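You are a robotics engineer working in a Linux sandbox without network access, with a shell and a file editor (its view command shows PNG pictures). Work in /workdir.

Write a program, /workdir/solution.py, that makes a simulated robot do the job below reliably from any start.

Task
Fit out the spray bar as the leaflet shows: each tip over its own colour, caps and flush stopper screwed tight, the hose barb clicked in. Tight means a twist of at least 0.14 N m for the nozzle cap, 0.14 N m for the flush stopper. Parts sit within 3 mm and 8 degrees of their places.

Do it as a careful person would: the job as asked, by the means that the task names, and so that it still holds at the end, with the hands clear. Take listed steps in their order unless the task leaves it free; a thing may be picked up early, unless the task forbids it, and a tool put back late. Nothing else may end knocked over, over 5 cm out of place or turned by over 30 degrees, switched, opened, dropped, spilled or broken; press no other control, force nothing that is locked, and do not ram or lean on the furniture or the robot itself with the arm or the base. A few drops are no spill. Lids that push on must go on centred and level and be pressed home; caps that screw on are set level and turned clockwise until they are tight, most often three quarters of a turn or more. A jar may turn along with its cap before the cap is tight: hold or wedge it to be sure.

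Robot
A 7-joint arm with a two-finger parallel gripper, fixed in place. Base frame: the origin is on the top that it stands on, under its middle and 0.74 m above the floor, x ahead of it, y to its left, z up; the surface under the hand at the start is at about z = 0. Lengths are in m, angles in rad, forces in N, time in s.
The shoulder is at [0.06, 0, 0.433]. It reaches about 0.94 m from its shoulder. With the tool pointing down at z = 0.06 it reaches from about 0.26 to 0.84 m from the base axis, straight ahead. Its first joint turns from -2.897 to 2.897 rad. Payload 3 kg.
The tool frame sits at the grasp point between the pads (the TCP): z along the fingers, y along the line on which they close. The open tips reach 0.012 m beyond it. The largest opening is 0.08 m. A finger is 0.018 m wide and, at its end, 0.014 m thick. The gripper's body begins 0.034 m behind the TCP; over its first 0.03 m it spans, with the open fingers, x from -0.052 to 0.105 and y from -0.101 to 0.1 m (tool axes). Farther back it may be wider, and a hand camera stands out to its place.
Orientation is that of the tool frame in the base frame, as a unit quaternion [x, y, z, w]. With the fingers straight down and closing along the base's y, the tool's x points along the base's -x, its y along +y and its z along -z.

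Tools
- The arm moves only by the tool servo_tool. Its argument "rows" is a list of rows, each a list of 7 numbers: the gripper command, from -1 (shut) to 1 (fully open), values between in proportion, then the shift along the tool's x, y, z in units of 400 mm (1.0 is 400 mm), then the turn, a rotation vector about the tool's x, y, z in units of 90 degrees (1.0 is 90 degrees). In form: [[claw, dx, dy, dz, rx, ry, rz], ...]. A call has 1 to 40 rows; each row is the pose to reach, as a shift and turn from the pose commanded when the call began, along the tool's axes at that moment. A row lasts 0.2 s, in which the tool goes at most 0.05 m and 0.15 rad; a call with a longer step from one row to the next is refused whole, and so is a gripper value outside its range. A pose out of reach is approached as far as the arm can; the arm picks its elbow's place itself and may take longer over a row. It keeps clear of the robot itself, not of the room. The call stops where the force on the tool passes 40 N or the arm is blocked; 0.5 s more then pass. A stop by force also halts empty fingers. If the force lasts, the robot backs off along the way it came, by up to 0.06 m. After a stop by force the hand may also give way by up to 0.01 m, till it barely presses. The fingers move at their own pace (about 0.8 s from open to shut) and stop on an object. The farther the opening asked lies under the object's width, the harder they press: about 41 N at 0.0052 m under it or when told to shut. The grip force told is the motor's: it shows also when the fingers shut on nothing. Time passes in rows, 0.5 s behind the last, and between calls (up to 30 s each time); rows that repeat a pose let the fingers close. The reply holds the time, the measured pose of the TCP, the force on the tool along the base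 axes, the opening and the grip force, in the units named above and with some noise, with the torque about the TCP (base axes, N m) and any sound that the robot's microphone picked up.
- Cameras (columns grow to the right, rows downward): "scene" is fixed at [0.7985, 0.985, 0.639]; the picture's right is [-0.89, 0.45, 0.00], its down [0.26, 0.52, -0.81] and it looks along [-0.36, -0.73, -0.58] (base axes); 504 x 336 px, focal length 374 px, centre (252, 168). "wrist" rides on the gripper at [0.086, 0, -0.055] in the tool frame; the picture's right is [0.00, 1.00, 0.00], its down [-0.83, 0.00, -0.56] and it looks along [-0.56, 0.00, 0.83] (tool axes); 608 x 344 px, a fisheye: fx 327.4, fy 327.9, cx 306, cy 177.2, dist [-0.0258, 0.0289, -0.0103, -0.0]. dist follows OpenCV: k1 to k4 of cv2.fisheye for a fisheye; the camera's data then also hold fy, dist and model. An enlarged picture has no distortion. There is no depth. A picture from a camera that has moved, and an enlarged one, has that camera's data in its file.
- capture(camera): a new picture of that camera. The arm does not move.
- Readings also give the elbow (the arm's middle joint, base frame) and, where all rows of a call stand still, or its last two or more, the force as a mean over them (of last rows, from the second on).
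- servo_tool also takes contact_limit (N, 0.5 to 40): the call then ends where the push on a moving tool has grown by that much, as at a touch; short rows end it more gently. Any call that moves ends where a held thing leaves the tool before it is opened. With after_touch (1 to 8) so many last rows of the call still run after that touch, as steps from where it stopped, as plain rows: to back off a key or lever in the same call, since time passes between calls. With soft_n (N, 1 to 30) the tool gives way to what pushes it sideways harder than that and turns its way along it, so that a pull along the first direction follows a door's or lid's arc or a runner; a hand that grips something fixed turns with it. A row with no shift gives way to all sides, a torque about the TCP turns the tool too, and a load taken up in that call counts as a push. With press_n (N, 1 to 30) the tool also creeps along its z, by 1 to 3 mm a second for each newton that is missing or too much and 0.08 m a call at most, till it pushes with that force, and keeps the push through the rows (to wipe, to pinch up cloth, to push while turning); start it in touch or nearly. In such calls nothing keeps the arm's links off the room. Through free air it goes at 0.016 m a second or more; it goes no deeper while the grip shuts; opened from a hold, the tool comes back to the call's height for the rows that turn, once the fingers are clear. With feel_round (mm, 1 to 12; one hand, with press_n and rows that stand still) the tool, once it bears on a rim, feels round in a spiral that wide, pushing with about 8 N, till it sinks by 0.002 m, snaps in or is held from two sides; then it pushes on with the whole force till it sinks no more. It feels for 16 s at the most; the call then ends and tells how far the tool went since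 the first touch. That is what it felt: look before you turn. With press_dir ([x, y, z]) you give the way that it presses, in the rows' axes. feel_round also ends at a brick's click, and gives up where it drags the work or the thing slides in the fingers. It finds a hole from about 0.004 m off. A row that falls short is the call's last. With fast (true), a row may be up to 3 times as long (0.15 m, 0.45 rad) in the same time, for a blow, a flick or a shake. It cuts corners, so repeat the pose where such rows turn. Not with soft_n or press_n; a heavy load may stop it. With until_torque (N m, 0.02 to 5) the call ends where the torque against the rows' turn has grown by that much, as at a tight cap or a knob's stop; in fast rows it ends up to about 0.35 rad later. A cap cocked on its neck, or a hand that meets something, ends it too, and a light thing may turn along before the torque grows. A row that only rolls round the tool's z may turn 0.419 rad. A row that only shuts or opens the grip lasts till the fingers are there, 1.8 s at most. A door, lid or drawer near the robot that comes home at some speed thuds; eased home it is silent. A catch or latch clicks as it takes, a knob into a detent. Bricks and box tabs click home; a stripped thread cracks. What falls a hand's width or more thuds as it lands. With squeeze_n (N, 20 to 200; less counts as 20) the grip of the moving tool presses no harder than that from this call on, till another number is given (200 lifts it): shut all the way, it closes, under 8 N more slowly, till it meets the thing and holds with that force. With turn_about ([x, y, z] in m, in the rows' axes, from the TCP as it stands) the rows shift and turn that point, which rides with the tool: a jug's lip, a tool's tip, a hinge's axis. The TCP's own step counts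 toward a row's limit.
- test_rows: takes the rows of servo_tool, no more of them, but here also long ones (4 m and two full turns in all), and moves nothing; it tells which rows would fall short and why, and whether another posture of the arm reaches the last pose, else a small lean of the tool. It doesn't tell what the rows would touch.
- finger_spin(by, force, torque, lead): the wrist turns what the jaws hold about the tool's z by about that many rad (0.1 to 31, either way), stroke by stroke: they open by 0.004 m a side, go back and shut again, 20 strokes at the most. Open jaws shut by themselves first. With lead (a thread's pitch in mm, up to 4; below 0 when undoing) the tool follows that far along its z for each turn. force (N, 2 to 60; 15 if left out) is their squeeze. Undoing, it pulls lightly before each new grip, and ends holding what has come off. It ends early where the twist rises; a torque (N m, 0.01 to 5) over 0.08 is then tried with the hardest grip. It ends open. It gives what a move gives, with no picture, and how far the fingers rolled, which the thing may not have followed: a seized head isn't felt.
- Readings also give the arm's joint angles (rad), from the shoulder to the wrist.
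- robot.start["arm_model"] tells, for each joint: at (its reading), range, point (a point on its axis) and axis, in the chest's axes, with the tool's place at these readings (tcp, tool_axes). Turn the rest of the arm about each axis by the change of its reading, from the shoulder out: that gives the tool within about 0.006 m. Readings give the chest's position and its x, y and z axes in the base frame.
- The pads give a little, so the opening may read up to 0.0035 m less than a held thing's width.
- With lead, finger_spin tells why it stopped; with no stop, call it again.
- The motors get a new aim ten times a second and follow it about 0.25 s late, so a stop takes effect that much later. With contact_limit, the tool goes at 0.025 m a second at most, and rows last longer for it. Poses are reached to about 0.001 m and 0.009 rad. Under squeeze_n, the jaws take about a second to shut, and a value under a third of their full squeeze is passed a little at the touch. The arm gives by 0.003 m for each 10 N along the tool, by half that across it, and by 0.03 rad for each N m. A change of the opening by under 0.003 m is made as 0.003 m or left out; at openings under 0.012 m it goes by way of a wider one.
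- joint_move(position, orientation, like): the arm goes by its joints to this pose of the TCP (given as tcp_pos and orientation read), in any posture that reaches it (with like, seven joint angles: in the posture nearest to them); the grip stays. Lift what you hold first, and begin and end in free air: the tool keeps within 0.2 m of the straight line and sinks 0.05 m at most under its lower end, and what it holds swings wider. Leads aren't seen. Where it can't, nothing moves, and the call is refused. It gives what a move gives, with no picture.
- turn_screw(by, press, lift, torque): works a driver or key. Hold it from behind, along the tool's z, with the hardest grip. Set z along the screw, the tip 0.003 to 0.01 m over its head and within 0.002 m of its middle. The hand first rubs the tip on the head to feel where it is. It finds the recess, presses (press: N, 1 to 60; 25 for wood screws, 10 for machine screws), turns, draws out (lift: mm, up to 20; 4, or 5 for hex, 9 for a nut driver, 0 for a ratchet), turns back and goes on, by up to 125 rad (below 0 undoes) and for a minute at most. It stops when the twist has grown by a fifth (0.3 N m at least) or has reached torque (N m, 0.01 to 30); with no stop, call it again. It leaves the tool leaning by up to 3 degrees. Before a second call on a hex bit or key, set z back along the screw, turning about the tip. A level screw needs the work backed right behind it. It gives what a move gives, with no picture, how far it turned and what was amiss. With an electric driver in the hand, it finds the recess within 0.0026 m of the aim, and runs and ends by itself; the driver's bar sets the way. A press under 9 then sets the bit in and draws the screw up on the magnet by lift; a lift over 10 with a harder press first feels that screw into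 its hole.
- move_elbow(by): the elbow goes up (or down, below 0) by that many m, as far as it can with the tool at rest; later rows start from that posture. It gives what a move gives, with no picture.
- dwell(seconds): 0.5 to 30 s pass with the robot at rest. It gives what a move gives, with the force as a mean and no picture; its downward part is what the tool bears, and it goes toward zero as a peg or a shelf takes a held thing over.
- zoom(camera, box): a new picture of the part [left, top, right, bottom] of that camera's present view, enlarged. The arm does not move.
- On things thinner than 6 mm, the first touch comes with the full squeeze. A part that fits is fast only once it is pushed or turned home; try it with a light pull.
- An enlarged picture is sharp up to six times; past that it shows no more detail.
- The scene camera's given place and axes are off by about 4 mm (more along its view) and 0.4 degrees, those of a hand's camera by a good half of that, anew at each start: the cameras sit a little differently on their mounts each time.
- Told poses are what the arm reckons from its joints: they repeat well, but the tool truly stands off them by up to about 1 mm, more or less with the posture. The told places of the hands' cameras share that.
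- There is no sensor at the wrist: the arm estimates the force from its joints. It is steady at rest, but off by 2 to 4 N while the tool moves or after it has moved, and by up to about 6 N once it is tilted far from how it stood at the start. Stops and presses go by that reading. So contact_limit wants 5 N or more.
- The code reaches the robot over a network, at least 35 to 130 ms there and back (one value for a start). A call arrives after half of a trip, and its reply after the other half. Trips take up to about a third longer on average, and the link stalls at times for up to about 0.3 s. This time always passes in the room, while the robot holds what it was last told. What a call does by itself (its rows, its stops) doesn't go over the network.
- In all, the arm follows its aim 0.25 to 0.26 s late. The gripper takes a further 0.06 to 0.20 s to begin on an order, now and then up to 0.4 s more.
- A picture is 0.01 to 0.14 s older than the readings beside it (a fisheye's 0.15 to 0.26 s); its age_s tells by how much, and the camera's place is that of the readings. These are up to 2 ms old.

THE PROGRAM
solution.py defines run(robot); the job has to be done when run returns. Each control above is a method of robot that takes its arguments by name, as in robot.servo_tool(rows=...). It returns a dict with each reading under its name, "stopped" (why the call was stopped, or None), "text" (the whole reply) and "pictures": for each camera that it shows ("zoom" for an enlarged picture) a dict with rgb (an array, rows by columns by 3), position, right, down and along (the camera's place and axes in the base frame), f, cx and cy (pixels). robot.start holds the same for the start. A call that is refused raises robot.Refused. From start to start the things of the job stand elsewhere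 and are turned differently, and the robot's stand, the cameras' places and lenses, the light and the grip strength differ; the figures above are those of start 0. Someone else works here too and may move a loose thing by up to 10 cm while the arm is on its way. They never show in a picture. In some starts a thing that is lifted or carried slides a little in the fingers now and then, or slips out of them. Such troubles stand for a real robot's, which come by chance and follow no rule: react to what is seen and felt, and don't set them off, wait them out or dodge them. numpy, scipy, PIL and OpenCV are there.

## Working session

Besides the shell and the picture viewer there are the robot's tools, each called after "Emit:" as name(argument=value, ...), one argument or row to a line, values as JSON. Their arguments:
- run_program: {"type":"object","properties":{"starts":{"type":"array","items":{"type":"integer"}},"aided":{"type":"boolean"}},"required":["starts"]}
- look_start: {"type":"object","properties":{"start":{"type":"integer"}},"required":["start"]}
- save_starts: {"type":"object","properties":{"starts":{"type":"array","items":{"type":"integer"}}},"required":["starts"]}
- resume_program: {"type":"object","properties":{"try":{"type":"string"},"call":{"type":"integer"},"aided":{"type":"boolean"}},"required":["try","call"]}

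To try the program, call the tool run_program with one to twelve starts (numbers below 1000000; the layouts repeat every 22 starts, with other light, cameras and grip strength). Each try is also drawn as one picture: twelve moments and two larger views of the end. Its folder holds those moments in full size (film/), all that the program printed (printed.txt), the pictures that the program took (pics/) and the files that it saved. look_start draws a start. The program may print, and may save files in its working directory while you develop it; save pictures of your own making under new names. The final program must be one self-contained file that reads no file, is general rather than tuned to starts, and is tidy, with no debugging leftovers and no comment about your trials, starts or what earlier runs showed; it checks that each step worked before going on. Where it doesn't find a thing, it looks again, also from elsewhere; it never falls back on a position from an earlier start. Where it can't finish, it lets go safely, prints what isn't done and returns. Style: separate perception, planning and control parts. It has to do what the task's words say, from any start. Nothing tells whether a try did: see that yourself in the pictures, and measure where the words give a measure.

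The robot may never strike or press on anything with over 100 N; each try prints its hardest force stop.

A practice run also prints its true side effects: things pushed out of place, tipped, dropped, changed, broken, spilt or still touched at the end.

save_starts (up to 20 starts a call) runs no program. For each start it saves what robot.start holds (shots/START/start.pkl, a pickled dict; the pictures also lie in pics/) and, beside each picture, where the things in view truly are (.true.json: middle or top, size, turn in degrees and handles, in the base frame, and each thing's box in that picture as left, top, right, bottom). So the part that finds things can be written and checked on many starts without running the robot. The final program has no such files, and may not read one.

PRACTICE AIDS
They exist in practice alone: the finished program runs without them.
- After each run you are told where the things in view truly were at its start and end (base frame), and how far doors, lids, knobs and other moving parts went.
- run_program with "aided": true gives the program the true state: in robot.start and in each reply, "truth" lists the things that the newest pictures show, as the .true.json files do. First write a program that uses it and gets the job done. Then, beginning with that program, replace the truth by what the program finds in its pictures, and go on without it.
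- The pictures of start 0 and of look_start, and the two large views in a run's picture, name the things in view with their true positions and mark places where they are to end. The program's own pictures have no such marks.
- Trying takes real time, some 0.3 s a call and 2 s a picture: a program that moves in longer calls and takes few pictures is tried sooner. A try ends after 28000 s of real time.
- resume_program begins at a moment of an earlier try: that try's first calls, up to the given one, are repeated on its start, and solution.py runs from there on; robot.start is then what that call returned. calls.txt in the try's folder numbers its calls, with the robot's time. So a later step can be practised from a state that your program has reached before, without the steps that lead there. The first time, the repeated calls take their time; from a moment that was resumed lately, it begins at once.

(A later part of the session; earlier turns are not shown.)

```bash
cd /workdir && cat src/e_kin.py src/f_plan.py
```

```text
# ---------------------------------------------------------------------------- planning

def stacked(poses):
    return np.array([pose.p for pose in poses]), np.array([pose.R for pose in poses])


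class Kinematics:
    """Forward and inverse kinematics, for many postures at once."""

    def __init__(self, start):
        model = start["arm_model"]
        chest = Pose(np.array(start["chest position"]), np.array(start["chest axes"]).T)
        self.at = np.array(model["at"])
        self.low, self.high = np.array(model["range"]).T
        self.points = chest.apply(model["point"])
        self.axes = unit(np.array(model["axis"]) @ chest.R.T)
        self.tool = Pose(chest.apply(model["tcp"]), Rotation.from_quat(start["orientation"]).as_matrix())
        self.skew = np.array([np.cross(np.eye(3), a) for a in self.axes])

    def forward(self, q):
        """Tool places, tool axes, and a point on and the way of each joint's axis."""
        q = np.atleast_2d(q) - self.at
        n = len(q)
        R, t = np.tile(np.eye(3), (n, 1, 1)), np.zeros((n, 3))
        points, axes = np.empty((n, 7, 3)), np.empty((n, 7, 3))
        for j, K in enumerate(self.skew):
            points[:, j], axes[:, j] = R @ self.points[j] + t, R @ self.axes[j]
            a = q[:, j, None, None]
            R = R @ (np.eye(3) + np.sin(a) * K + (1 - np.cos(a)) * (K @ K))
            t = points[:, j] - R @ self.points[j]
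        return R @ self.tool.p + t, R @ self.tool.R, points, axes

    def inverse(self, poses, seed=None):
        """Postures for the poses, with the elbow high or near the seed, and which of them hold."""
        p, R = stacked(poses)
        if seed is not None:
            return self._solve(p, R, np.broadcast_to(seed, (len(p), 7)))
        q, ok = self._solve(p, R, self._upright(p, R))
        for swivel in (0.8, -0.8):
            left = np.flatnonzero(~ok)
            if len(left):
                q[left], ok[left] = self._solve(p[left], R[left], self._upright(p[left], R[left]) + swivel * np.array([-0.7, 0, 1, 0, -0.5, 0, 0]))
        return q, ok

    def errors(self, postures, offsets):
        """For each posture, the motion from the told pose of the tool to its true one, given the joints' errors."""
        told, true = (map(Pose, *self.forward(np.add(postures, extra))[:2]) for extra in (0, offsets))
        return [b @ a.inverse() for a, b in zip(told, true)]

    def strain(self, q):
        """How near the postures come to the joints' stops, or to a sideways elbow."""
        slack = np.minimum(q - self.low, self.high - q)
        return np.sum(np.maximum(0, 1 - slack / 0.3) ** 2, axis=-1) + 0.3 * q[..., 2] ** 2

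    def _solve(self, p, R, q):
        low, high = self.low + 0.06, self.high - 0.06
        q = np.clip(q, low, high)
        rest = q.copy()
        for step in range(60):
            tp, tR, points, axes = self.forward(q)
            error = np.hstack([p - tp, 0.3 * rotvec_of(R @ tR.transpose(0, 2, 1))])
            size = np.linalg.norm(error, axis=1)
            if step == 59 or (step > 8 and size.max() < 1e-4):
                break
            J = np.concatenate([np.cross(axes, tp[:, None] - points), 0.3 * axes], 2).transpose(0, 2, 1)
            error *= np.minimum(1, 0.1 / np.maximum(size, 1e-9))[:, None]
            pull = np.zeros_like(q)
            if step < 40:
                pull[:, 2] = 0.3 * (rest[:, 2] - q[:, 2])
                pull += 0.5 * (np.clip(q, low + 0.15, high - 0.15) - q)
            free = np.ones_like(q)
            for _ in range(2):
                Jf = J * free[:, None]
                gain = Jf.transpose(0, 2, 1) @ np.linalg.inv(Jf @ Jf.transpose(0, 2, 1) + 1e-4 * np.eye(6))
                move = pull * free + (gain @ (error[..., None] - Jf @ pull[..., None]))[..., 0]
                free = free * ~(((q <= low) & (move < 0)) | ((q >= high) & (move > 0)))
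            q = np.clip(q + np.clip(move, -0.4, 0.4), low, high)
        return q, size < 5e-4

    def _upright(self, p, R):
        wrist = p - 0.207 * R[:, :, 2] - self.points[0]
        swing = np.arctan2(wrist[:, 1], wrist[:, 0])
        out = np.clip((np.hypot(wrist[:, 0], wrist[:, 1]) - 0.25) / 0.5, 0, 1)
        yaw = np.arctan2(-R[:, 1, 0], -R[:, 0, 0])
        middle = (self.low[6] + self.high[6]) / 2
        zero = np.zeros(len(p))
        return np.stack([swing, 1.3 * out - 0.2, zero, 2.85 - 1.9 * out, zero, 0.4 + 0.6 * out,
                         middle + wrap(swing - yaw - middle)], 1)


def skin(piece, step):
    """Points all over a piece's surface, about a step apart."""
    dots = [piece.points]
    for triangle in piece.points[ConvexHull(piece.points).simplices]:
        n = int(np.ceil(2 * np.linalg.norm(triangle - np.roll(triangle, 1, 0), axis=1).max() / step))
        dots.append(np.array([(i, j, n - i - j) for i in range(n + 1) for j in range(n + 1 - i)]) @ triangle / n)
    dots = np.vstack(dots)
    tree, wanted = cKDTree(dots), np.ones(len(dots), bool)
    for k, dot in enumerate(dots):
        if wanted[k]:
            wanted[[near for near in tree.query_ball_point(dot, 0.8 * step) if near > k and near >= len(piece.points)]] = False
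    return dots[wanted]


FINGER_SKIN = skin(FINGER, 6 * MM)
HAND_SKIN = np.vstack([skin(piece, 17 * MM) for piece in HAND])
WRIST_BALLS = np.array([[0, 0, -130, 47], [0, -60, -135, 35], [0, 0, -170, 52], [0, 0, -210, 56], [0, 0, -250, 52]]) * MM
FAR = 0.03


def hand_balls(gap, load=None):
    """The hand at that opening, and what it holds, as balls in the tool's frame: x, y, z and radius."""
    finger = FINGER_SKIN + [0, gap / 2, 0]
    parts = [(finger, 0), (finger * [1, -1, 1], 0), (HAND_SKIN, 3 * MM)]
    if load is not None:
        parts.append((load.pose.apply(load.kind.points[::4]), 0))
    return np.vstack([np.column_stack([points, np.full(len(points), radius)]) for points, radius in parts] + [WRIST_BALLS])


class Room:
    """What the hand and the arm have to keep clear of: the table at its level, and solids with their padding."""

    def __init__(self, level, solids, padded=()):
        self.level, self.lumps = level, []
        for (piece, pose), padding in [(s, 0.0) for s in (BERTH, *solids)] + [(s, 0.012) for s in padded]:
            points, normals = pose.apply(piece.points), piece.planes[:, :3] @ pose.R.T
            self.lumps.append((points.min(0) - padding, points.max(0) + padding,
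                               normals, piece.planes[:, 3] - normals @ pose.p - padding))

    def distance(self, points, radii, berth=True):
        """The least gap between the solids and each row of balls, up to FAR."""
        gaps = np.full(points.shape[:2], FAR)
        reach = radii + FAR
        low, high = (points - reach[:, None]).min(1), (points + reach[:, None]).max(1)
        for lump_low, lump_high, normals, offsets in self.lumps[0 if berth else 1:]:
            rows = np.flatnonzero(np.all((high > lump_low) & (low < lump_high), axis=1))
            row, ball = np.nonzero(points[rows, :, 2] - reach < lump_high[2])
            near = points[rows[row], ball]
            keep = np.all((near + reach[ball, None] > lump_low) & (near - reach[ball, None] < lump_high), axis=1)
            at = rows[row[keep]], ball[keep]
            gaps[at] = np.minimum(gaps[at], (near[keep] @ normals.T + offsets).max(1) - radii[at[1]])
        return gaps.min(1)

    def hand_gaps(self, p, R, balls):
        """For each tool pose: the gap to the solids and the gap to the table."""
        points = p[:, None] + balls[:, :3] @ R.transpose(0, 2, 1)
        return self.distance(points, balls[:, 3]), (points[..., 2] - balls[:, 3]).min(1) - self.level

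    def arm_gaps(self, points, axes):
        """For each posture: the gap between the wrist or forearm and anything else."""
        wrist, elbow, side = points[:, 5], points[:, 3], axes[:, 5]
        balls = np.stack([wrist + share * (elbow - wrist) + s * side for share in (0, 0.2, 0.45) for s in (-0.07, 0, 0.07)], 1)
        radii = np.full(balls.shape[1], 0.06)
        return np.minimum(self.distance(balls, radii, berth=False), (balls[..., 2] - radii).min(1) - self.level)

    def in_sight(self, origin, targets):
        """The share of the targets that no solid hides from the origin."""
        points = origin + np.linspace(0.15, 0.985, 60)[:, None] * (np.atleast_2d(targets) - origin)[:, None]
        return float(np.mean(self.distance(points, np.zeros(60), berth=False) > 0))


@dataclass(eq=False)
class Way:
    """A way in from free air to a working pose, in straight stretches."""
    poses: list              # the first lies in free air, the last is the working pose
    gap: float               # the fingers' opening on the way
    cost: float
    note: object = None
    posture: np.ndarray = None

    def steps(self, length=8 * MM):
        counts = [int(np.ceil(a.gap_to(b)[0] / length)) for a, b in zip(self.poses, self.poses[1:])]
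        return [Pose(a.p + k / n * (b.p - a.p), b.R) for a, b, n in zip(self.poses, self.poses[1:], counts)
                for k in range(n)] + self.poses[-1:]


def crowding(gaps, wanted=8 * MM):
    return 3 * np.maximum(0, 1 - gaps / wanted) ** 2


def within_finger(x, z):
    """How far a point lies within the finger's outline, as seen along the line on which it closes."""
    return np.minimum(np.minimum(0.009 - np.abs(x), 0.012 - z), (0.0188 - np.abs(x) - z) / np.sqrt(2))


def pad_seat(hold, axis, up, height):
    """Where on the pads (x, z of the tool) a hold's middle should lie, and how firm that is (0 to 1).

    axis and up are the part's axis and the vertical in the tool's axes; height is the hold's above the floor.
    """
    middle, length = np.mean(hold.span) * MM, np.ptp(hold.span) * MM
    seats = np.stack(np.meshgrid(np.arange(-9, 9.1, 0.5), [0], np.arange(-3, 12.1, 0.5)), -1).reshape(-1, 3) * MM
    tips = FINGER.points[FINGER.points[:, 2] > -0.01] * [1, 0, 1]
    along, above = (tips[None] - seats[:, None]) @ axis + middle, (tips[None] - seats[:, None]) @ up + height
    allowed = (along.min(1) >= hold.lowest * MM) & (above.min(1) > 0.8 * MM)
    line = seats[:, None] + np.linspace(-0.5, 0.5, 7)[:, None] * length * axis
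    inside = np.minimum(within_finger(line[..., 0], line[..., 2]), line[..., 2] + 0.005)
    firmness = np.clip(inside / (3 * MM), 0, 1).mean(1) * allowed
    best = np.argmax(firmness - np.linalg.norm(seats - [0, 0, 0.006], axis=1))
    return seats[best], firmness[best]


def closing_lines(thing, hold):
    """The level directions along which the pads may close on a part, each with a cost."""
    axis = thing.pose.axis
    if hold.across:
        spin, leeway = hold.across
        offsets = np.arange(-leeway, leeway + 1, 8)
        lines = [(thing.pose.R @ flat(np.radians(spin + offset)), 0.6 * (offset / max(leeway, 1)) ** 2) for offset in offsets]
    elif abs(axis[2]) > 0.9:
        lines = [(flat(angle), 0.0) for angle in np.radians(np.arange(0, 180, 10))]
    else:
        lines = [(unit(np.cross(axis, UP)), 0.0)]
    return [(sign * flat(heading(line)), cost + 10 * line[2] ** 2) for line, cost in lines if abs(line[2]) < 0.35 for sign in (1, -1)]


def grasp_poses(thing):
    """Every tool pose that takes the part by one of its holds, with the width held and a cost."""
    standing = thing.standing
    pitches = (0, -12, -24, -36, -46, 12, 24) if standing else range(-48, 31, 6)
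    lean = 4 if thing.kind is SEAL and not thing.perched else 20
    seats = {}
    for rank, hold in enumerate(thing.kind.holds):
        middle = thing.pose.apply(UP * np.mean(hold.span) * MM)
        height = middle[2] - thing.floor + (0.008 if thing.perched else 0)
        for (line, extra), pitch in itertools.product(closing_lines(thing, hold), pitches):
            R = tool_axes(heading(line) - np.pi / 2, np.radians(pitch))
            key = rank, *np.round(thing.pose.axis @ R, 1), pitch
            if key not in seats:
                seats[key] = pad_seat(hold, thing.pose.axis @ R, R[2], height)
            seat, firmness = seats[key]
            if firmness > 0.15:
                cost = extra + 2 * rank + 2.5 * (1 - firmness) + (abs(pitch) / lean if standing else (pitch / 50) ** 2)
                yield Pose(middle - R @ seat, R), hold.width * MM, cost


def pinch_poses(thing):
    """Tool poses that pinch the part anywhere between two opposite bulges, with the width held and a cost."""
    points = thing.pose.apply(np.vstack([skin(piece, 1.5 * MM) for piece in thing.kind.pieces]))
    first = heading(thing.pose.R[:, 0] if thing.standing else thing.pose.axis)
    for yaw, pitch in itertools.product(first + np.radians(np.arange(0, 360, 10)), (0, -16, -32, -46, 14, 28)):
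        R = tool_axes(yaw, np.radians(pitch))
        tips = thing.floor - (FINGER.points @ R[2]).min()
        places = np.array([thing.middle * [1, 1, 0] + ahead * MM * flat(yaw) + (tips + above * MM) * UP
                           for ahead in np.arange(-22.5, 23, 2.5) for above in (1, 4, 7, 11)])
        x, y, z = np.moveaxis((points @ R)[None] - (places @ R)[:, None], -1, 0)
        depth = within_finger(x, z)
        reach, contact, firmness = [], [], []
        for side in (y, -y):
            reach.append(np.where(depth > -0.8 * MM, side, -np.inf).max(1))
            touching = (side > reach[-1][:, None] - 0.5 * MM) & (depth > 0) & (z > -0.005)
            firmness.append(np.where(touching, depth, 0).max(1))
            contact.append([np.sum(c * touching, 1) / np.maximum(touching.sum(1), 1) for c in (x, z)])
        firmness, width = np.minimum(*firmness), np.maximum(reach[0] + reach[1], MM)
        askew = np.linalg.norm(np.subtract(*contact), axis=0) / width
        costs = 8 * askew + 2.5 * np.maximum(0, 1 - firmness / (5 * MM)) + abs(pitch) / 40
        for k in np.flatnonzero((firmness > 1.8 * MM) & (askew < 0.35) & (width > 4 * MM)):
            yield Pose(places[k] + R[:, 1] * (reach[0][k] - reach[1][k]) / 2, R), round(width[k] / MM) * MM, costs[k]


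class Planner:
    """Chooses viewpoints, grasps, placings and routes in a room."""

    def __init__(self, kinematics, room, posture, misses):
        self.kinematics, self.room, self.posture, self.misses = kinematics, room, posture, misses

    def sift(self, ways, load=None, least=1.2 * MM):
        """Yields those of the ways that the arm can go, roughly the cheapest first."""
        for gap in {way.gap for way in ways}:
            group, balls = [way for way in ways if way.gap == gap], hand_balls(gap)
            poses = list({way.poses[-1]: None for way in group})
            gaps, heights = self.room.hand_gaps(*stacked(poses), balls)
            costs = dict(itertools.compress(zip(poses, crowding(gaps)), (gaps > least) & (heights > 0)))
            for way in group:
                way.cost += costs.get(way.poses[-1], np.inf)
        ways, served = sorted((way for way in ways if way.cost < np.inf), key=lambda way: way.cost), set()
        while ways := [way for way in ways if way.poses[-1] not in served]:
            batch, ways = ways[:40], ways[40:]
            inner, reached = self.kinematics.inverse([way.poses[-1] for way in batch])
            outer, entered = self.kinematics.inverse([way.poses[0] for way in batch], inner)
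            gaps = np.minimum(*(self.room.arm_gaps(*self.kinematics.forward(q)[2:]) for q in (inner, outer)))
            costs = (np.maximum(self.kinematics.strain(inner), self.kinematics.strain(outer)) + crowding(gaps, 0.02)
                     + 0.12 * np.abs(outer - self.posture).max(1) + 0.5 * np.abs(outer - inner).max(1))
            for way, posture, cost in zip(batch, outer, costs):
                way.posture, way.cost = posture, way.cost + cost
            for way in sorted(itertools.compress(batch, reached & entered & (gaps > 0)), key=lambda way: way.cost):
                if way.poses[-1] not in served and self._free(way, load(way) if load else None, least):
                    served.add(way.poses[-1])
                    yield way
            served.update(way.poses[-1] for way in itertools.compress(batch, ~reached))

    def _free(self, way, load, least):
        p, R = stacked(way.steps())
        gaps = self.room.hand_gaps(p, R, hand_balls(way.gap))[0]
        if load is not None:
            points = p[:, None] + load.pose.apply(load.kind.points[::2]) @ R.transpose(0, 2, 1)
            carried = self.room.distance(points, np.zeros(points.shape[1]))
            if carried.min() < min(carried[-1] - 0.5 * MM, least):
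                return False
        return gaps.min() > least and gaps[0] > 6 * MM

    def viewpoints(self, eye, target, distance, tilt, gap, unlike=(), aside=0.0, rolls=(0,), leeway=25):
        """Poses that show the target about tilt degrees off the vertical, from other sides than the rays in unlike.

        The target comes aside degrees under the picture's middle; the camera is rolled by one of the rolls.
        """
        way = eye.told.R @ [0, np.sin(np.radians(aside)), np.cos(np.radians(aside))]
        slant = np.degrees(angle_between(way, UP))
        probes = target + np.vstack([ring(8 * MM, 0, 6), [0, 0, 0]]) + 3 * MM * UP
        ways = []
        for yaw, more, farther, roll in itertools.product(range(0, 360, 20), (0, -0.5, 0.5, 1, 1.6), (1, 0.8, 1.3), rolls):
            R = tool_axes(np.radians(yaw), np.radians(tilt + more * leeway - slant)) @ turn(np.radians(roll) * way)
            ray = R @ way
            camera = target - farther * distance * ray
            cost = abs(more) + 3 * abs(np.log(farther)) + sum(3 * max(0, 1 - angle_between(ray, other) / 0.8) for other in unlike)
            ways.append(Way([Pose(camera - R @ eye.told.p, R)], gap, cost, camera))
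        for way in ways:
            way.cost += np.inf if way.poses[0].p[2] < self.room.level + 0.06 else 0
        found = itertools.islice(self.sift(ways, least=0.015), 30)
        return sorted(found, key=lambda way: way.cost + 5 * (1 - self.room.in_sight(way.note, probes)))

    def grasps(self, thing, poses):
        """Ways to the poses, with the width held as their note: from above, along the fingers or low from the side."""
        ways = []
        for pose, width, cost in poses:
            cost += sum(4 * (pose.R[:, 1] @ miss.R[:, 1]) ** 8 * max(0, 1 - angle_between(pose.axis, miss.axis) / 0.6)
                        for miss in self.misses if np.linalg.norm(pose.p - miss.p) < 0.015)
            side = unit(np.cross(pose.R[:, 1], UP))
            tracks = [([0.06 * UP], 0), ([0.06 * UP - 0.035 * pose.axis, -0.035 * pose.axis], 0.6)]
            tracks += [([0.06 * UP + s * side, 0.003 * UP + s * side, 0.002 * UP], 1.2) for s in (-0.035, 0.035)]
            for (play, narrow), (track, awkward) in itertools.product(((12 * MM, 0), (5 * MM, 0.8)), tracks):
                ways.append(Way([pose.shifted(shift) for shift in track] + [pose], width + play, cost + narrow + awkward, width))
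        return self.sift(ways, lambda way: in_hand(thing, way.poses[-1]))

    def placings(self, load, width, seat, step=15):
        """Ways that set the held part down in the seat's pose, turned about the vertical as suits the arm.

        Where the fingers can't go all the way down, the way ends a little higher and the part is to drop.
        """
        middle = seat.apply(load.kind.centre)
        goals = [seat.turned(spin * UP, middle) for spin in np.radians(np.arange(0, 360, step))]
        poses = [goal @ load.pose.inverse() for goal in goals]
        (p, R), rises = stacked(poses), np.arange(0, 6.1, 0.5) * MM
        clear = np.array([np.minimum(*self.room.hand_gaps(p + rise * UP, R, hand_balls(width))) > 0.6 * MM for rise in rises])
        ways = [Way([pose.shifted((rise + 0.045) * UP), pose.shifted(rise * UP)], width + 8 * MM,
                    100 * rise + angle_between(pose.axis, -UP) ** 2, goal)
                for pose, goal, rise, possible in zip(poses, goals, rises[clear.argmax(0)], clear.any(0)) if possible]
        return self.sift(ways, least=0.3 * MM)

    def transfers(self, thing, seat):
        """Yields the grasps from which a part can be brought to its seat, roughly the cheapest first."""
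        grasps, placings = itertools.islice(self.grasps(thing, grasp_poses(thing)), 64), {}
        while batch := list(itertools.islice(grasps, 8)):
            for grasp in batch:
                load = in_hand(thing, grasp.poses[-1])
                key = grasp.note, *np.round(load.pose.axis, 1)
                if key not in placings:
                    placings[key] = next(self.placings(load, grasp.note, seat), None)
                grasp.cost += placings[key].cost if placings[key] else np.inf
            yield from sorted((grasp for grasp in batch if grasp.cost < np.inf), key=lambda grasp: grasp.cost)

    def route(self, goal, gap, load=None):
        """Postures that lead to the goal posture along straight, free lines of the joints; None if there are none."""
        balls, ends = hand_balls(gap, load), np.array([self.posture, goal])
        end_gaps, end_heights = self._posture_gaps(ends, balls)

        def free(postures):
            away = np.abs(postures[:, None] - ends).max(2)
            gaps, heights = self._posture_gaps(postures, balls)
            return ((gaps >= np.minimum(0.012, (end_gaps - 1.5 * MM + 0.03 * away).min(1)))
                    & (heights >= np.minimum(0.04, (end_heights - 2 * MM + 0.03 * away).min(1))))

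        nodes, known = ends, {}
        for more in (lambda: ends[:0], lambda: self._stopovers(ends), lambda: self._detours(ends)):
            more = more()
            nodes = np.vstack([nodes, more[free(more)] if len(more) else more])
            if chain := self._search(nodes, free, known):
                return [leg for a, b in zip(chain, chain[1:]) for leg in self._legs(nodes[a], nodes[b])]
        return None

    def _search(self, nodes, free, known):
        """The shortest chain of free lines from the first node to the second. Lines are tested only as needed."""
        lengths = np.abs(nodes[:, None] - nodes).max(2) + 0.8
        while len(known) < 150:
            for (a, b), passable in known.items():
                lengths[a, b] = lengths[a, b] if passable else np.inf
            before = dijkstra(lengths, indices=0, return_predecessors=True)[1]
            if before[1] < 0:
                break
            chain = [1]
            while chain[0]:
                chain.insert(0, before[chain[0]])
            for a, b in zip(chain, chain[1:]):
                if (a, b) not in known:
                    known[a, b] = free(np.linspace(nodes[a], nodes[b], int((lengths[a, b] - 0.8) / 0.03) + 4)).all()
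                if not known[a, b]:
                    break
            else:
                return chain
        return None

    def _detours(self, ends):
        """Postures strewn about the ends and between them."""
        chance = np.random.default_rng(0)
        shares = np.clip(chance.uniform(-0.5, 1.5, (120, 1)), 0, 1)
        postures = ends[0] + shares * (ends[1] - ends[0]) + chance.normal([0, -0.2, 0, -0.2, 0, 0, 0], 0.3, (120, 7))
        return np.clip(postures, self.kinematics.low + 0.1, self.kinematics.high - 0.1)

    def _stopovers(self, ends):
        """Postures over either end, and upright ones between and beside them."""
        p, R = self.kinematics.forward(ends)[:2]
        lifted = [(Pose(p[k] + rise * UP, R[k]), ends[k]) for k in (0, 1) for rise in (0.05, 0.12, 0.24)]
        for share, height in itertools.product((0, 0.33, 0.67, 1), (0.2, 0.38)):
            seed = ends[0] + share * (ends[1] - ends[0])
            place, axes = (x[0] for x in self.kinematics.forward(seed)[:2])
            for reach in (np.clip(np.hypot(*place[:2]), 0.36, 0.7), 0.42):
                lifted.append((Pose(reach * flat(heading(place)) + height * UP, tool_axes(heading(np.cross(axes[:, 1], UP)))), seed))
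        q, ok = self.kinematics.inverse([pose for pose, _ in lifted], np.array([seed for _, seed in lifted]))
        return q[ok]

    def _posture_gaps(self, q, balls):
        p, R, points, axes = self.kinematics.forward(q)
        gaps, heights = self.room.hand_gaps(p, R, balls)
        return np.minimum(gaps, self.room.arm_gaps(points, axes)), heights

    def _legs(self, a, b):
        """Cuts a line of the joints into legs on which the tool goes fairly straight."""
        p = self.kinematics.forward(np.linspace(a, b, 20))[0]
        if np.linalg.norm(p - np.linspace(p[0], p[-1], len(p)), axis=1).max() < 0.14 and p[:, 2].min() > min(p[[0, -1], 2]) - 0.03:
            return [b]
        return self._legs(a, (a + b) / 2) + self._legs((a + b) / 2, b)


def room_of(site, without=None):
    """The room as far as it is known. Before the bar is found, anything may stand about up to 0.29 m high."""
    if site.bar is None:
        return Room(0.29, STAND)
    things = [thing for thing in site.loose + site.fitted if thing is not without]
    padded = [(piece, site.bar.pose) for piece in BEYOND] + ([(LEAFLET, site.leaflet)] if site.leaflet else [])
    return Room(site.bar.level, site.furniture + [solid for thing in things for solid in thing.solids], padded)


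def free_places(site, views, near):
    """Places on bare table, within easy reach and well clear of everything, the handiest first."""
    grid = level_grid(site.bar.pose.p, 0.5, 0.005)
    bare, seen = from_above(views, grid, lambda view: view.evidence("table"))
    room = ndimage.distance_transform_edt(seen & (bare > 0.5)) * 0.005
    places, room = grid[::4, ::4].reshape(-1, 3), room[::4, ::4].ravel()
    x, y, _ = site.bar.pose.local(places).T
    apart = np.min([np.linalg.norm(places - thing.middle, axis=1) for thing in site.loose] + [np.full(len(places), 0.13)], axis=0)
    costs = (np.linalg.norm(places - near, axis=1) + 3 * np.maximum(0, np.abs(np.hypot(*places[:, :2].T) - 0.52) - 0.1)
             + 8 * np.maximum(0, 0.14 - np.hypot(np.maximum(0, np.abs(x) - 0.2), y)) + 3 * (0.13 - apart)
             + 8 * np.maximum(0, 0.06 - room) + 2 * np.maximum(0, -y - 0.05))
    return places[[k for k in np.argsort(costs) if room[k] > 0.03 and apart[k] > 0.05]]
```

```bash
cd /workdir && cat src/d_find.py
```

```text
@dataclass(eq=False)
class Bar:
    pose: Pose
    paints: dict             # each nozzle's knob colour

    def mouth(self, port, depth=0.0):
        """The point on a port's axis, so many mm under its rim."""
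        return self.pose.apply(np.array([port.along, 0, port.top - depth]) * MM)

    @property
    def solids(self):
        return [(piece, self.pose) for piece in BAR]

    @property
    def level(self):
        return self.pose.p[2]


def from_above(views, points, image_of, hiding=()):
    """The mean of what the views show at the points, and whether any of them shows it."""
    total, count = 0.0, 0.0
    for view in views:
        seen = (~view.cover(view.fingers + list(hiding), 3)).astype(np.float32)
        pixels = view.project(points)
        total, count = total + sample(image_of(view) * seen, pixels), count + sample(seen, pixels)
    return (total / np.maximum(count, 0.5)).astype(np.float32), count > 0.5


def level_grid(middle, half, cell):
    ticks = np.arange(-round(half / cell), round(half / cell) + 1) * cell
    return middle + np.stack([*np.meshgrid(ticks, ticks), np.zeros((len(ticks),) * 2)], -1)


def find_bar(views):
    """Finds the long dark body with three coloured knobs on one side, to about a centimetre."""
    cell, paints = 4 * MM, [paint for paint in HUES if paint in TIPS]
    grid, local = level_grid(np.array([0, 0, 0.04]), 1.1, cell), level_grid(np.zeros(3), 0.24, cell)
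    dark, _ = from_above(views, grid, lambda v: v.evidence("dark"))
    colour, _ = from_above(views, grid, lambda v: np.max([v.evidence(paint) for paint in paints], axis=0))
    best = (0.0, None)
    for angle in np.radians(np.arange(0, 360, 2)):
        x, y, _ = np.moveaxis(local @ turn(angle * UP), -1, 0)
        body = (np.abs(x) < 0.2) & (np.abs(y) < 0.012)
        beside = (np.abs(x) < 0.235) & (np.abs(np.abs(y) - 0.03) < 0.01) | (np.abs(np.abs(x) - 0.225) < 0.012) & (np.abs(y) < 0.02)
        knobs = np.any([np.hypot(x - p.along * MM, y - KNOB[1]) < 0.007 for p in NOZZLES], axis=0)
        score = (cv2.filter2D(dark, -1, body / body.sum() - beside / beside.sum())
                 + cv2.filter2D(colour, -1, 0.5 * knobs / knobs.sum()))
        _, top, _, (u, v) = cv2.minMaxLoc(score)
        if top > best[0]:
            best = (top, Pose(grid[v, u] * [1, 1, 0], turn(angle * UP)))
    return Bar(best[1], {}) if best[0] > 0.75 else None


def read_knob(views, bar, port):
    patch = level_grid(bar.pose.apply(KNOB + [port.along * MM, 0, 0.008]), 0.008, MM)
    shares = {paint: from_above(views, patch, lambda v: v.evidence(paint))[0].mean() for paint in TIPS}
    paint = max(shares, key=shares.get)
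    return paint if shares[paint] > 0.25 else None


@dataclass(eq=False)
class Sighting:
    """A port's bore as seen from one posture of the arm: its middle in the camera's axes."""
    port: Port
    view: View
    posture: np.ndarray
    place: np.ndarray


def find_bore(view, bar, port, reach):
    """The middle of an empty port's black disc (camera's axes), if that shows within reach of where it should be."""
    middle, circle = bar.mouth(port, CHAMFER), ring(port.bore * MM, 0, 72)
    grid = level_grid(middle, reach + 10 * MM, 0.25 * MM)
    radius = np.linalg.norm(level_grid(np.zeros(3), 9 * MM, 0.25 * MM), axis=-1) / MM - port.bore
    disc, rim = radius < 0, (radius > 0.3) & (radius < 2.5)
    light = np.minimum(sample(view.tone[..., 2], view.project(grid)), -0.9)
    _, contrast, _, (u, v) = cv2.minMaxLoc(cv2.filter2D(light, -1, rim / rim.sum() - disc / disc.sum()))
    middle, scale = grid[v, u], view.scale(middle)
    for span in (1.2 * MM, 0.6 * MM, 0.4 * MM):
        pixels = view.project(middle + circle)
        along = unit(np.roll(pixels, -1, 0) - np.roll(pixels, 1, 0))
        normals = along[:, ::-1] * [1, -1]
        normals *= np.sign(np.sum(normals * (pixels - pixels.mean(0))))
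        offsets, clear = find_edges(view, "bore", pixels, normals, span * scale)
        J = np.column_stack([normals, np.sum(normals * (pixels - pixels.mean(0)), axis=1)]) * clear[:, None]
        move = least_squares(lambda m: J @ m - offsets * clear, np.zeros(3), loss="cauchy", f_scale=0.1 * MM * scale).x
        distance = np.linalg.norm(middle - view.camera.p) / (1 + move[2])
        middle = view.camera.p + distance * view.rays(view.project(middle) + move[:2])
    agreed = np.mean((clear > 0.5) & (np.abs(J @ move - offsets * clear) < 0.25 * MM * scale))
    return view.camera.local(middle) if contrast > 0.2 and agreed > 0.5 else None


def find_pads(view):
    """The pads' edges that a view shows clearly: a point on each (tool's frame), and the plane through it and the camera (its axes)."""
    marks = []
    for side, edge in itertools.product((1, -1), PAD_EDGES):
        points = (np.linspace(*edge, 12) + [0, view.gap / 2, 0]) * [1, side, 1]
        pixels = view.project(view.tool.apply(points))
        normal = side * unit(pixels[-1] - pixels[0])[::-1] * [1, -1]
        scale = view.scale(view.tool.apply(points[5]))
        offsets, clear = find_edges(view, "black", pixels, np.tile(normal, (12, 1)), 1.5 * MM * scale)
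        if view.holds(pixels, 12).all() and clear.mean() > 0.9 and offsets.std() < 0.15 * MM * scale:
            rays = view.rays(pixels[[0, -1]] + np.median(offsets) * normal) @ view.camera.R
            marks.append((points.mean(0), unit(np.cross(*rays))))
    return marks


def calibrate(eye, kinematics, bar, sightings, marks):
    """Finds the camera's true seat on the hand, the errors of the joints' readings and the bar's place, all together.

    Returns these, and how far each sighting disagrees with them.
    """
    def unpack(x):
        return eye.told @ Pose(x[:3], turn(x[3:6])), x[6:13], Bar(Pose(bar.pose.p * [1, 1, 0] + x[13:16], turn(x[16] * UP) @ bar.pose.R), bar.paints)

    def misfit(x):
        mount, offsets, trial = unpack(x)
        errors = [x / spread, [mount.local(point) @ plane / (0.1 * MM) for point, plane in marks]]
        for s, error in zip(sightings, kinematics.errors([s.posture for s in sightings], offsets)):
            place = (error @ s.view.tool @ mount).local(trial.mouth(s.port, CHAMFER))
            errors.append((place[:2] / place[2] - s.place[:2] / s.place[2]) * place[2] / (0.15 * MM))
        return np.concatenate(errors)

    spread = np.concatenate([[2.5 * MM, 2.5 * MM, 4 * MM], [0.004] * 3, [0.001] * 4, [0.002] * 3, [0.05, 0.05, 0.3 * MM, 0.2]])
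    solution = least_squares(misfit, np.zeros(len(spread)), x_scale=spread, loss="soft_l1", f_scale=2.5)
    return *unpack(solution.x), np.linalg.norm(solution.fun[len(spread) + len(marks):].reshape(-1, 2), axis=1) * 0.15 * MM


def find_leaflet(views, bar):
    """The leaflet stands on the table and faces the bar. Finds the pose that covers its paper best."""
    def probes(border):
        across, up = np.meshgrid(np.linspace(-1, 1, 9), np.linspace(0, 1, 5))
        half, side = LEAFLET_WIDTH / 2, np.array([1.0, 0, 0])
        lower = np.linspace(-half + border, half - border, 16)[:, None] * side
        flank = np.linspace(0.1, 0.9, 8)[:, None] * LEAFLET_SLOPE
        inner = [lower + border * unit(LEAFLET_SLOPE)] + [flank + s * (half - border) * side for s in (-1, 1)]
        outer = [lower + [0, border, 0]] + [flank + s * (half + border) * side for s in (-1, 1)]
        return np.vstack(inner + outer), np.repeat([1.0, -1.0], 32)

    def best_of(places, angles, border):
        points, signs = probes(border)
        scores = np.zeros((len(angles), len(places)))
        for view in views:
            vote = (view.evidence("paper") - view.evidence("table")) * ~view.cover(view.fingers)
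            vote = cv2.GaussianBlur(vote, (0, 0), 0.3 * border * view.scale(bar.pose.p))
            for score, angle in zip(scores, angles):
                score += sample(vote, view.project(places[:, None] + points @ turn(angle * UP).T)) @ signs
        a, p = np.unravel_index(np.argmax(scores), scores.shape)
        return scores[a, p], places[p], angles[a]

    places = level_grid(bar.pose.p, 0.45, 0.02).reshape(-1, 3)
    facing = [(places[(bar.pose.p - places) @ flat(angle + np.pi / 2) > 0.05], [angle]) for angle in np.radians(np.arange(0, 360, 8))]
    score, place, angle = max((best_of(*choice, 0.025) for choice in facing), key=lambda found: found[0])
    for step in (6 * MM, 2 * MM):
        score, place, angle = best_of(level_grid(place, 4 * step, step).reshape(-1, 3), angle + 3 * step * np.arange(-4, 5), 3 * MM + step)
    return Pose(place, turn(angle * UP)) if score > 20 else None


def find_rack(views, bar, rack):
    """The pose in which the rack's plate covers a grey patch on the table best, or None.

    If the pictures bear out its drawn place beside the bar, that is the more exact.
    """
    size, pose = np.array(rack.size) * MM / 2, Pose(bar.pose.p + PLATE * UP, bar.pose.R)
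    for reach, cell, border in ((0.5, 3 * MM, 9 * MM), (0.11, 0.5 * MM, 2 * MM)):
        grid = pose.apply(level_grid(np.zeros(3), reach, cell))
        vote, _ = from_above(views, grid, lambda view: 1 - 2 * soft((view.tone[..., 1] + 0.13) / 0.13), STAND + bar.solids)
        beyond = (np.abs(level_grid(np.zeros(3), size.max() + border, cell)[..., :2]) - size).max(-1)
        weights = np.where(np.abs(beyond) < border, -np.clip(2 * beyond / cell, -1, 1), 0)
        _, score, _, (u, v) = cv2.minMaxLoc(cv2.filter2D(vote, -1, weights / np.abs(weights).sum(), borderType=cv2.BORDER_CONSTANT))
        if score < 0.2:
            return None
        pose = Pose(grid[v, u], pose.R)
    seen, drawn = pose.shifted(-PLATE * UP), Pose(bar.pose.apply(np.append(rack.place, 0) * MM), pose.R)
    return drawn if seen.gap_to(drawn)[0] < 4 * MM else seen


def fit_firmly(views, thing, firm, loose, **options):
    """Fits with the firm spread, unless the loose one explains the pictures clearly better."""
    first = fit(views, thing, firm, **options)
    second = fit(views, thing, loose, **options) if first.match < 0.9 else first
    return second if second.match > first.match + 0.08 else first


def crossing(views, points):
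    """Where the views' lines of sight through the points meet, and by how much they miss each other."""
    origins = np.array([view.camera.p for view in views])
    across = np.array([np.eye(3) - np.outer(ray, ray) for ray in unit(np.array(points) - origins)])
    point = np.linalg.solve(across.sum(0) + 1e-3 * np.eye(3), np.einsum("nij,nj->i", across, origins) + 1e-3 * points[0])
    return point, np.linalg.norm(np.einsum("nij,nj->ni", across, point - origins), axis=1).max()


def looming(solids):
    """The solids without the racks, which are so low that parts lie on them and show in front of them."""
    return [(piece, pose) for piece, pose in solids if not any(piece in rack.pieces for rack in RACKS)]


def identify(views, kind, place, others, reach):
    """The likeliest way in which a part of the kind lies within reach of the place."""
    hidden = [view.cover(looming(others), 0.8 * MM * view.scale(place)) for view in views]
    found = []
    for rest in kind.rests:
        guesses = [search(view, kind, resting_poses(kind, rest, place), reach, mask) for view, mask in zip(views, hidden)]
        guess = max(guesses, key=lambda thing: thing.match)
        if guess.match > 0.3:
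            middle, miss = crossing(views, [thing.middle for thing in guesses])
            if miss < 2.5 * MM and min(thing.match for thing in guesses) > 0.3:
                guess = Thing(kind, guess.pose.shifted(middle - guess.middle), guess.match)
            thing = fit_firmly(views, guess, (4 * MM, 4 * MM, 4 * MM, 0.005, 0.005, 0.2), (4 * MM, 4 * MM, 4 * MM, 0.08, 0.08, 0.2), others=others)
            usual = 1.0 if rest == kind.rests[0] else 0.92
            found.append(Thing(kind, thing.pose, np.sqrt(thing.match * guess.match) * usual * marks_agree(views, thing)))
    return max(found, key=lambda thing: thing.match, default=None)


def marks_agree(views, thing):
    """A cap's outline is the same either way up; its closed end shows a small dark hole in a plain face."""
    if thing.kind is not CAP or abs(thing.pose.axis[2]) < 0.8:
        return 1.0
    height = 20 * MM if thing.pose.axis[2] > 0 else 0
    hole, face, rim = (np.mean([np.median(sample(view.tone[..., 2], view.project(thing.pose.apply(ring(radius * MM, height)))))
                                for view in views]) for radius in (5, 9.5, 13.4))
    closed = face - hole > 0.15 and abs(face - rim) < 0.15
    return 1.0 if closed == (height > 0) else 0.7


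def spot(view, kind, level, others):
    """All parts of the kind that a view shows clear of the known solids."""
    hidden = view.cover(looming(others) + view.fingers, 1.5 * MM * view.scale(view.on_level(view.frame / 2, level)) + 1)
    mask = (view.evidence(kind.paint) > 0.5) & ~hidden
    count, labels, stats, middles = cv2.connectedComponentsWithStats(mask.astype(np.uint8))
    things = []
    for label in sorted(range(1, count), key=lambda label: -stats[label, cv2.CC_STAT_AREA]):
        place = view.on_level(middles[label], level + min(kind.centre[2], 0.01)) * [1, 1, 0] + level * UP
        share = stats[label, cv2.CC_STAT_AREA] / (kind.size * view.scale(place)) ** 2
        red, yellow, _ = np.median(view.tone[labels == label], axis=0) if 0.25 < share < 6 else (np.nan,) * 3
        if not 0.25 < share < 6 or (kind.paint in ("brass", "yellow") and (red - 0.1 * yellow > 0.07) != (kind.paint == "brass")):
            continue
        thing = identify([view], kind, place, others, 0.8 * kind.size + 6 * MM)
        if thing and thing.match > 0.4 and all(np.linalg.norm(thing.middle - t.middle) > kind.size for t in things):
            things.append(thing)
    return things


def visible_share(view, thing, others):
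    """How much of a thing's outline the view can show."""
    return len(outline(view, thing, others)[0]) * 0.7 * MM / (4.5 * thing.kind.size)


def is_gone(view, thing, others):
    """Whether the view has a clear sight of a thing's place, and shows none of its paint there."""
    if view.camera.local(thing.middle)[2] < 0.05 or not view.holds(view.project(thing.pose.apply(thing.kind.points))).all():
        return False
    painted = view.cover([(piece, pose) for piece, pose in thing.solids if piece.paint])
    shown = painted & ~view.cover(looming(others) + view.fingers, 2)
    return shown.sum() > 0.5 * painted.sum() and view.evidence(thing.kind.paint)[shown].mean() < 0.1


def paint_agrees(view, thing, others):
    """How well the pixels in a thing's paint agree with those where it should show among the others, within 2 mm."""
    cell = 0.3 * MM * view.scale(thing.middle)
    pixels = view.project(thing.middle) + cell * np.stack(np.meshgrid(*[np.arange(-80, 81)] * 2), -1)
    rays, solids = view.rays(pixels[7:-7, 7:-7]).reshape(-1, 3), thing.solids + list(others) + view.fingers
    entries = np.array([piece.entry(pose.local(view.camera.p), rays @ pose.R) for piece, pose in solids])
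    painted = np.array([piece.paint == thing.kind.paint for piece, _ in solids])
    expected = (painted[entries.argmin(0)] & np.isfinite(entries.min(0))).reshape(147, 147).astype(np.float32)
    seen = (sample(view.evidence(thing.kind.paint), pixels) > 0.5).astype(np.float32)
    both = cv2.matchTemplate(seen, expected, cv2.TM_CCORR).max()
    return both / max(expected.sum() + seen.sum() - both, 1)


def fit_in_hand(view, load, others):
    """Where a held part truly sits in the fingers, given where it was thought to; it may have slid or swung."""
    axes, spread = view.tool.R, (1.5 * MM, 0.4 * MM, 1.5 * MM, 0.25 if load.kind is SEAL else 0.03, 0.1, 0.05)
    thing = Thing(load.kind, view.tool @ load.pose)
    best = fit_firmly([view], thing, (0.4 * MM, 0.3 * MM, 0.2 * MM, 0.02, 0.008, 0.03), spread, axes=axes, others=others, reach=2.5 * MM)
    if best.match < 0.7:
        for swing, x, z in itertools.product((0, -0.2, 0.2, -0.45, 0.45), (0, -4 * MM, 4 * MM), (0, -4 * MM, 4 * MM)):
            start = thing.pose.turned(swing * axes[:, 1], view.tool.apply([0, 0, 0.006])).shifted(axes @ [x, 0, z])
            other = fit([view], Thing(load.kind, start), spread, axes, others, 2.5 * MM)
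            best = other if other.match > best.match + 0.1 else best
            if best.match > 0.8:
                break
    return in_hand(best, view.tool)


def in_hand(thing, tool):
    return Thing(thing.kind, tool.inverse() @ thing.pose, thing.match)


def seal_shows(view, seal, site):
    """How well the view agrees with a seal lying flat on its strainer, and how well with a bare strainer."""
    strainer = min(site.fitted, key=lambda other: np.linalg.norm(other.middle - seal.middle))
    port = [(piece, pose) for piece, pose in site.bar.solids if np.linalg.norm(pose.apply(piece.points.mean(0)) - seal.middle) < 0.06]
    return [paint_agrees(view, strainer, port + solids) for solids in (seal.solids, [])]


def sits_right(view, thing, site):
    """The part as the view shows it, if it sits level where it should; else None."""
    if thing.kind is SEAL:
        covered, bare = seal_shows(view, thing, site)
        return thing if covered > max(0.5, bare + 0.1) else None
    seen = fit([view], thing, (0.4 * MM, 0.4 * MM, 2 * MM, 0.03, 0.03, 0.15), others=site.fixtures, reach=2.5 * MM)
    off = seen.pose.p - thing.pose.p
    if seen.match > 0.55 and np.hypot(*off[:2]) < 2 * MM and abs(off[2]) < 2 * MM and angle_between(seen.pose.axis, UP) < 0.1:
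        return Thing(thing.kind, Pose(thing.pose.p, turn(heading(seen.pose.R[:, 0]) * UP)), seen.match)
    return None


class Site:
    """What is known of the workplace so far."""

    def __init__(self):
        self.bar, self.leaflet, self.racks = None, None, {}
        self.loose, self.fitted = [], []
        self.misses = []         # the tool's poses in grasps that failed

    @property
    def furniture(self):
        return STAND + self.bar.solids + [(piece, pose) for rack, pose in self.racks.items() for piece in rack.pieces]

    @property
    def fixtures(self):
        """The solids that stay where they are, and may hide a loose part."""
        leaflet = [(LEAFLET, self.leaflet)] if self.leaflet else []
        return self.furniture + leaflet + [solid for thing in self.fitted for solid in thing.solids]

    def floors(self, place, reach):
        """The heights of the table and of any plate within reach of the place."""
        near = any(np.all(np.abs(pose.local(place)[:2]) < np.array(rack.size) * MM / 2 + reach) for rack, pose in self.racks.items())
        return self.bar.level + np.array([0, PLATE] if near else [0])

    def around(self, thing):
        """The solids near a thing, without its own."""
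        near = [other for other in self.loose if other is not thing and np.linalg.norm(other.middle - thing.middle) < 0.1]
        return self.fixtures + [solid for other in near for solid in other.solids]

    @contextlib.contextmanager
    def also(self, thing):
        """Counts a part in for a while that may or may not sit on its port."""
        self.fitted.append(thing)
        try:
            yield
        finally:
            self.fitted.remove(thing)

    def seat(self, kind, port, home=False):
        return Pose(self.bar.mouth(port, port.top - kind.heights[1 + home]), np.eye(3))

    def note(self, thing):
        """Adds a part, in place of those that were seen there before."""
        same = [other for other in self.loose if np.linalg.norm((other.middle - thing.middle)[:2]) < max(other.kind.size, thing.kind.size)]
        if all(other.kind is thing.kind or other.match < thing.match for other in same):
            self.loose = [other for other in self.loose if other not in same] + [thing]

    def take_in(self, view):
        """Notes the parts that a view shows, and forgets those that it shows to be gone."""
        self.loose = [thing for thing in self.loose if not is_gone(view, thing, self.around(thing))]
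        for kind in KINDS:
            for thing in spot(view, kind, self.bar.level + (0.01 if kind is SEAL else 0.002), self.fixtures):
                if thing.match > (0.7 if kind is SEAL else 0.55):
                    self.note(thing)

    def forget(self, thing):
        self.loose = [other for other in self.loose if other is not thing]
```

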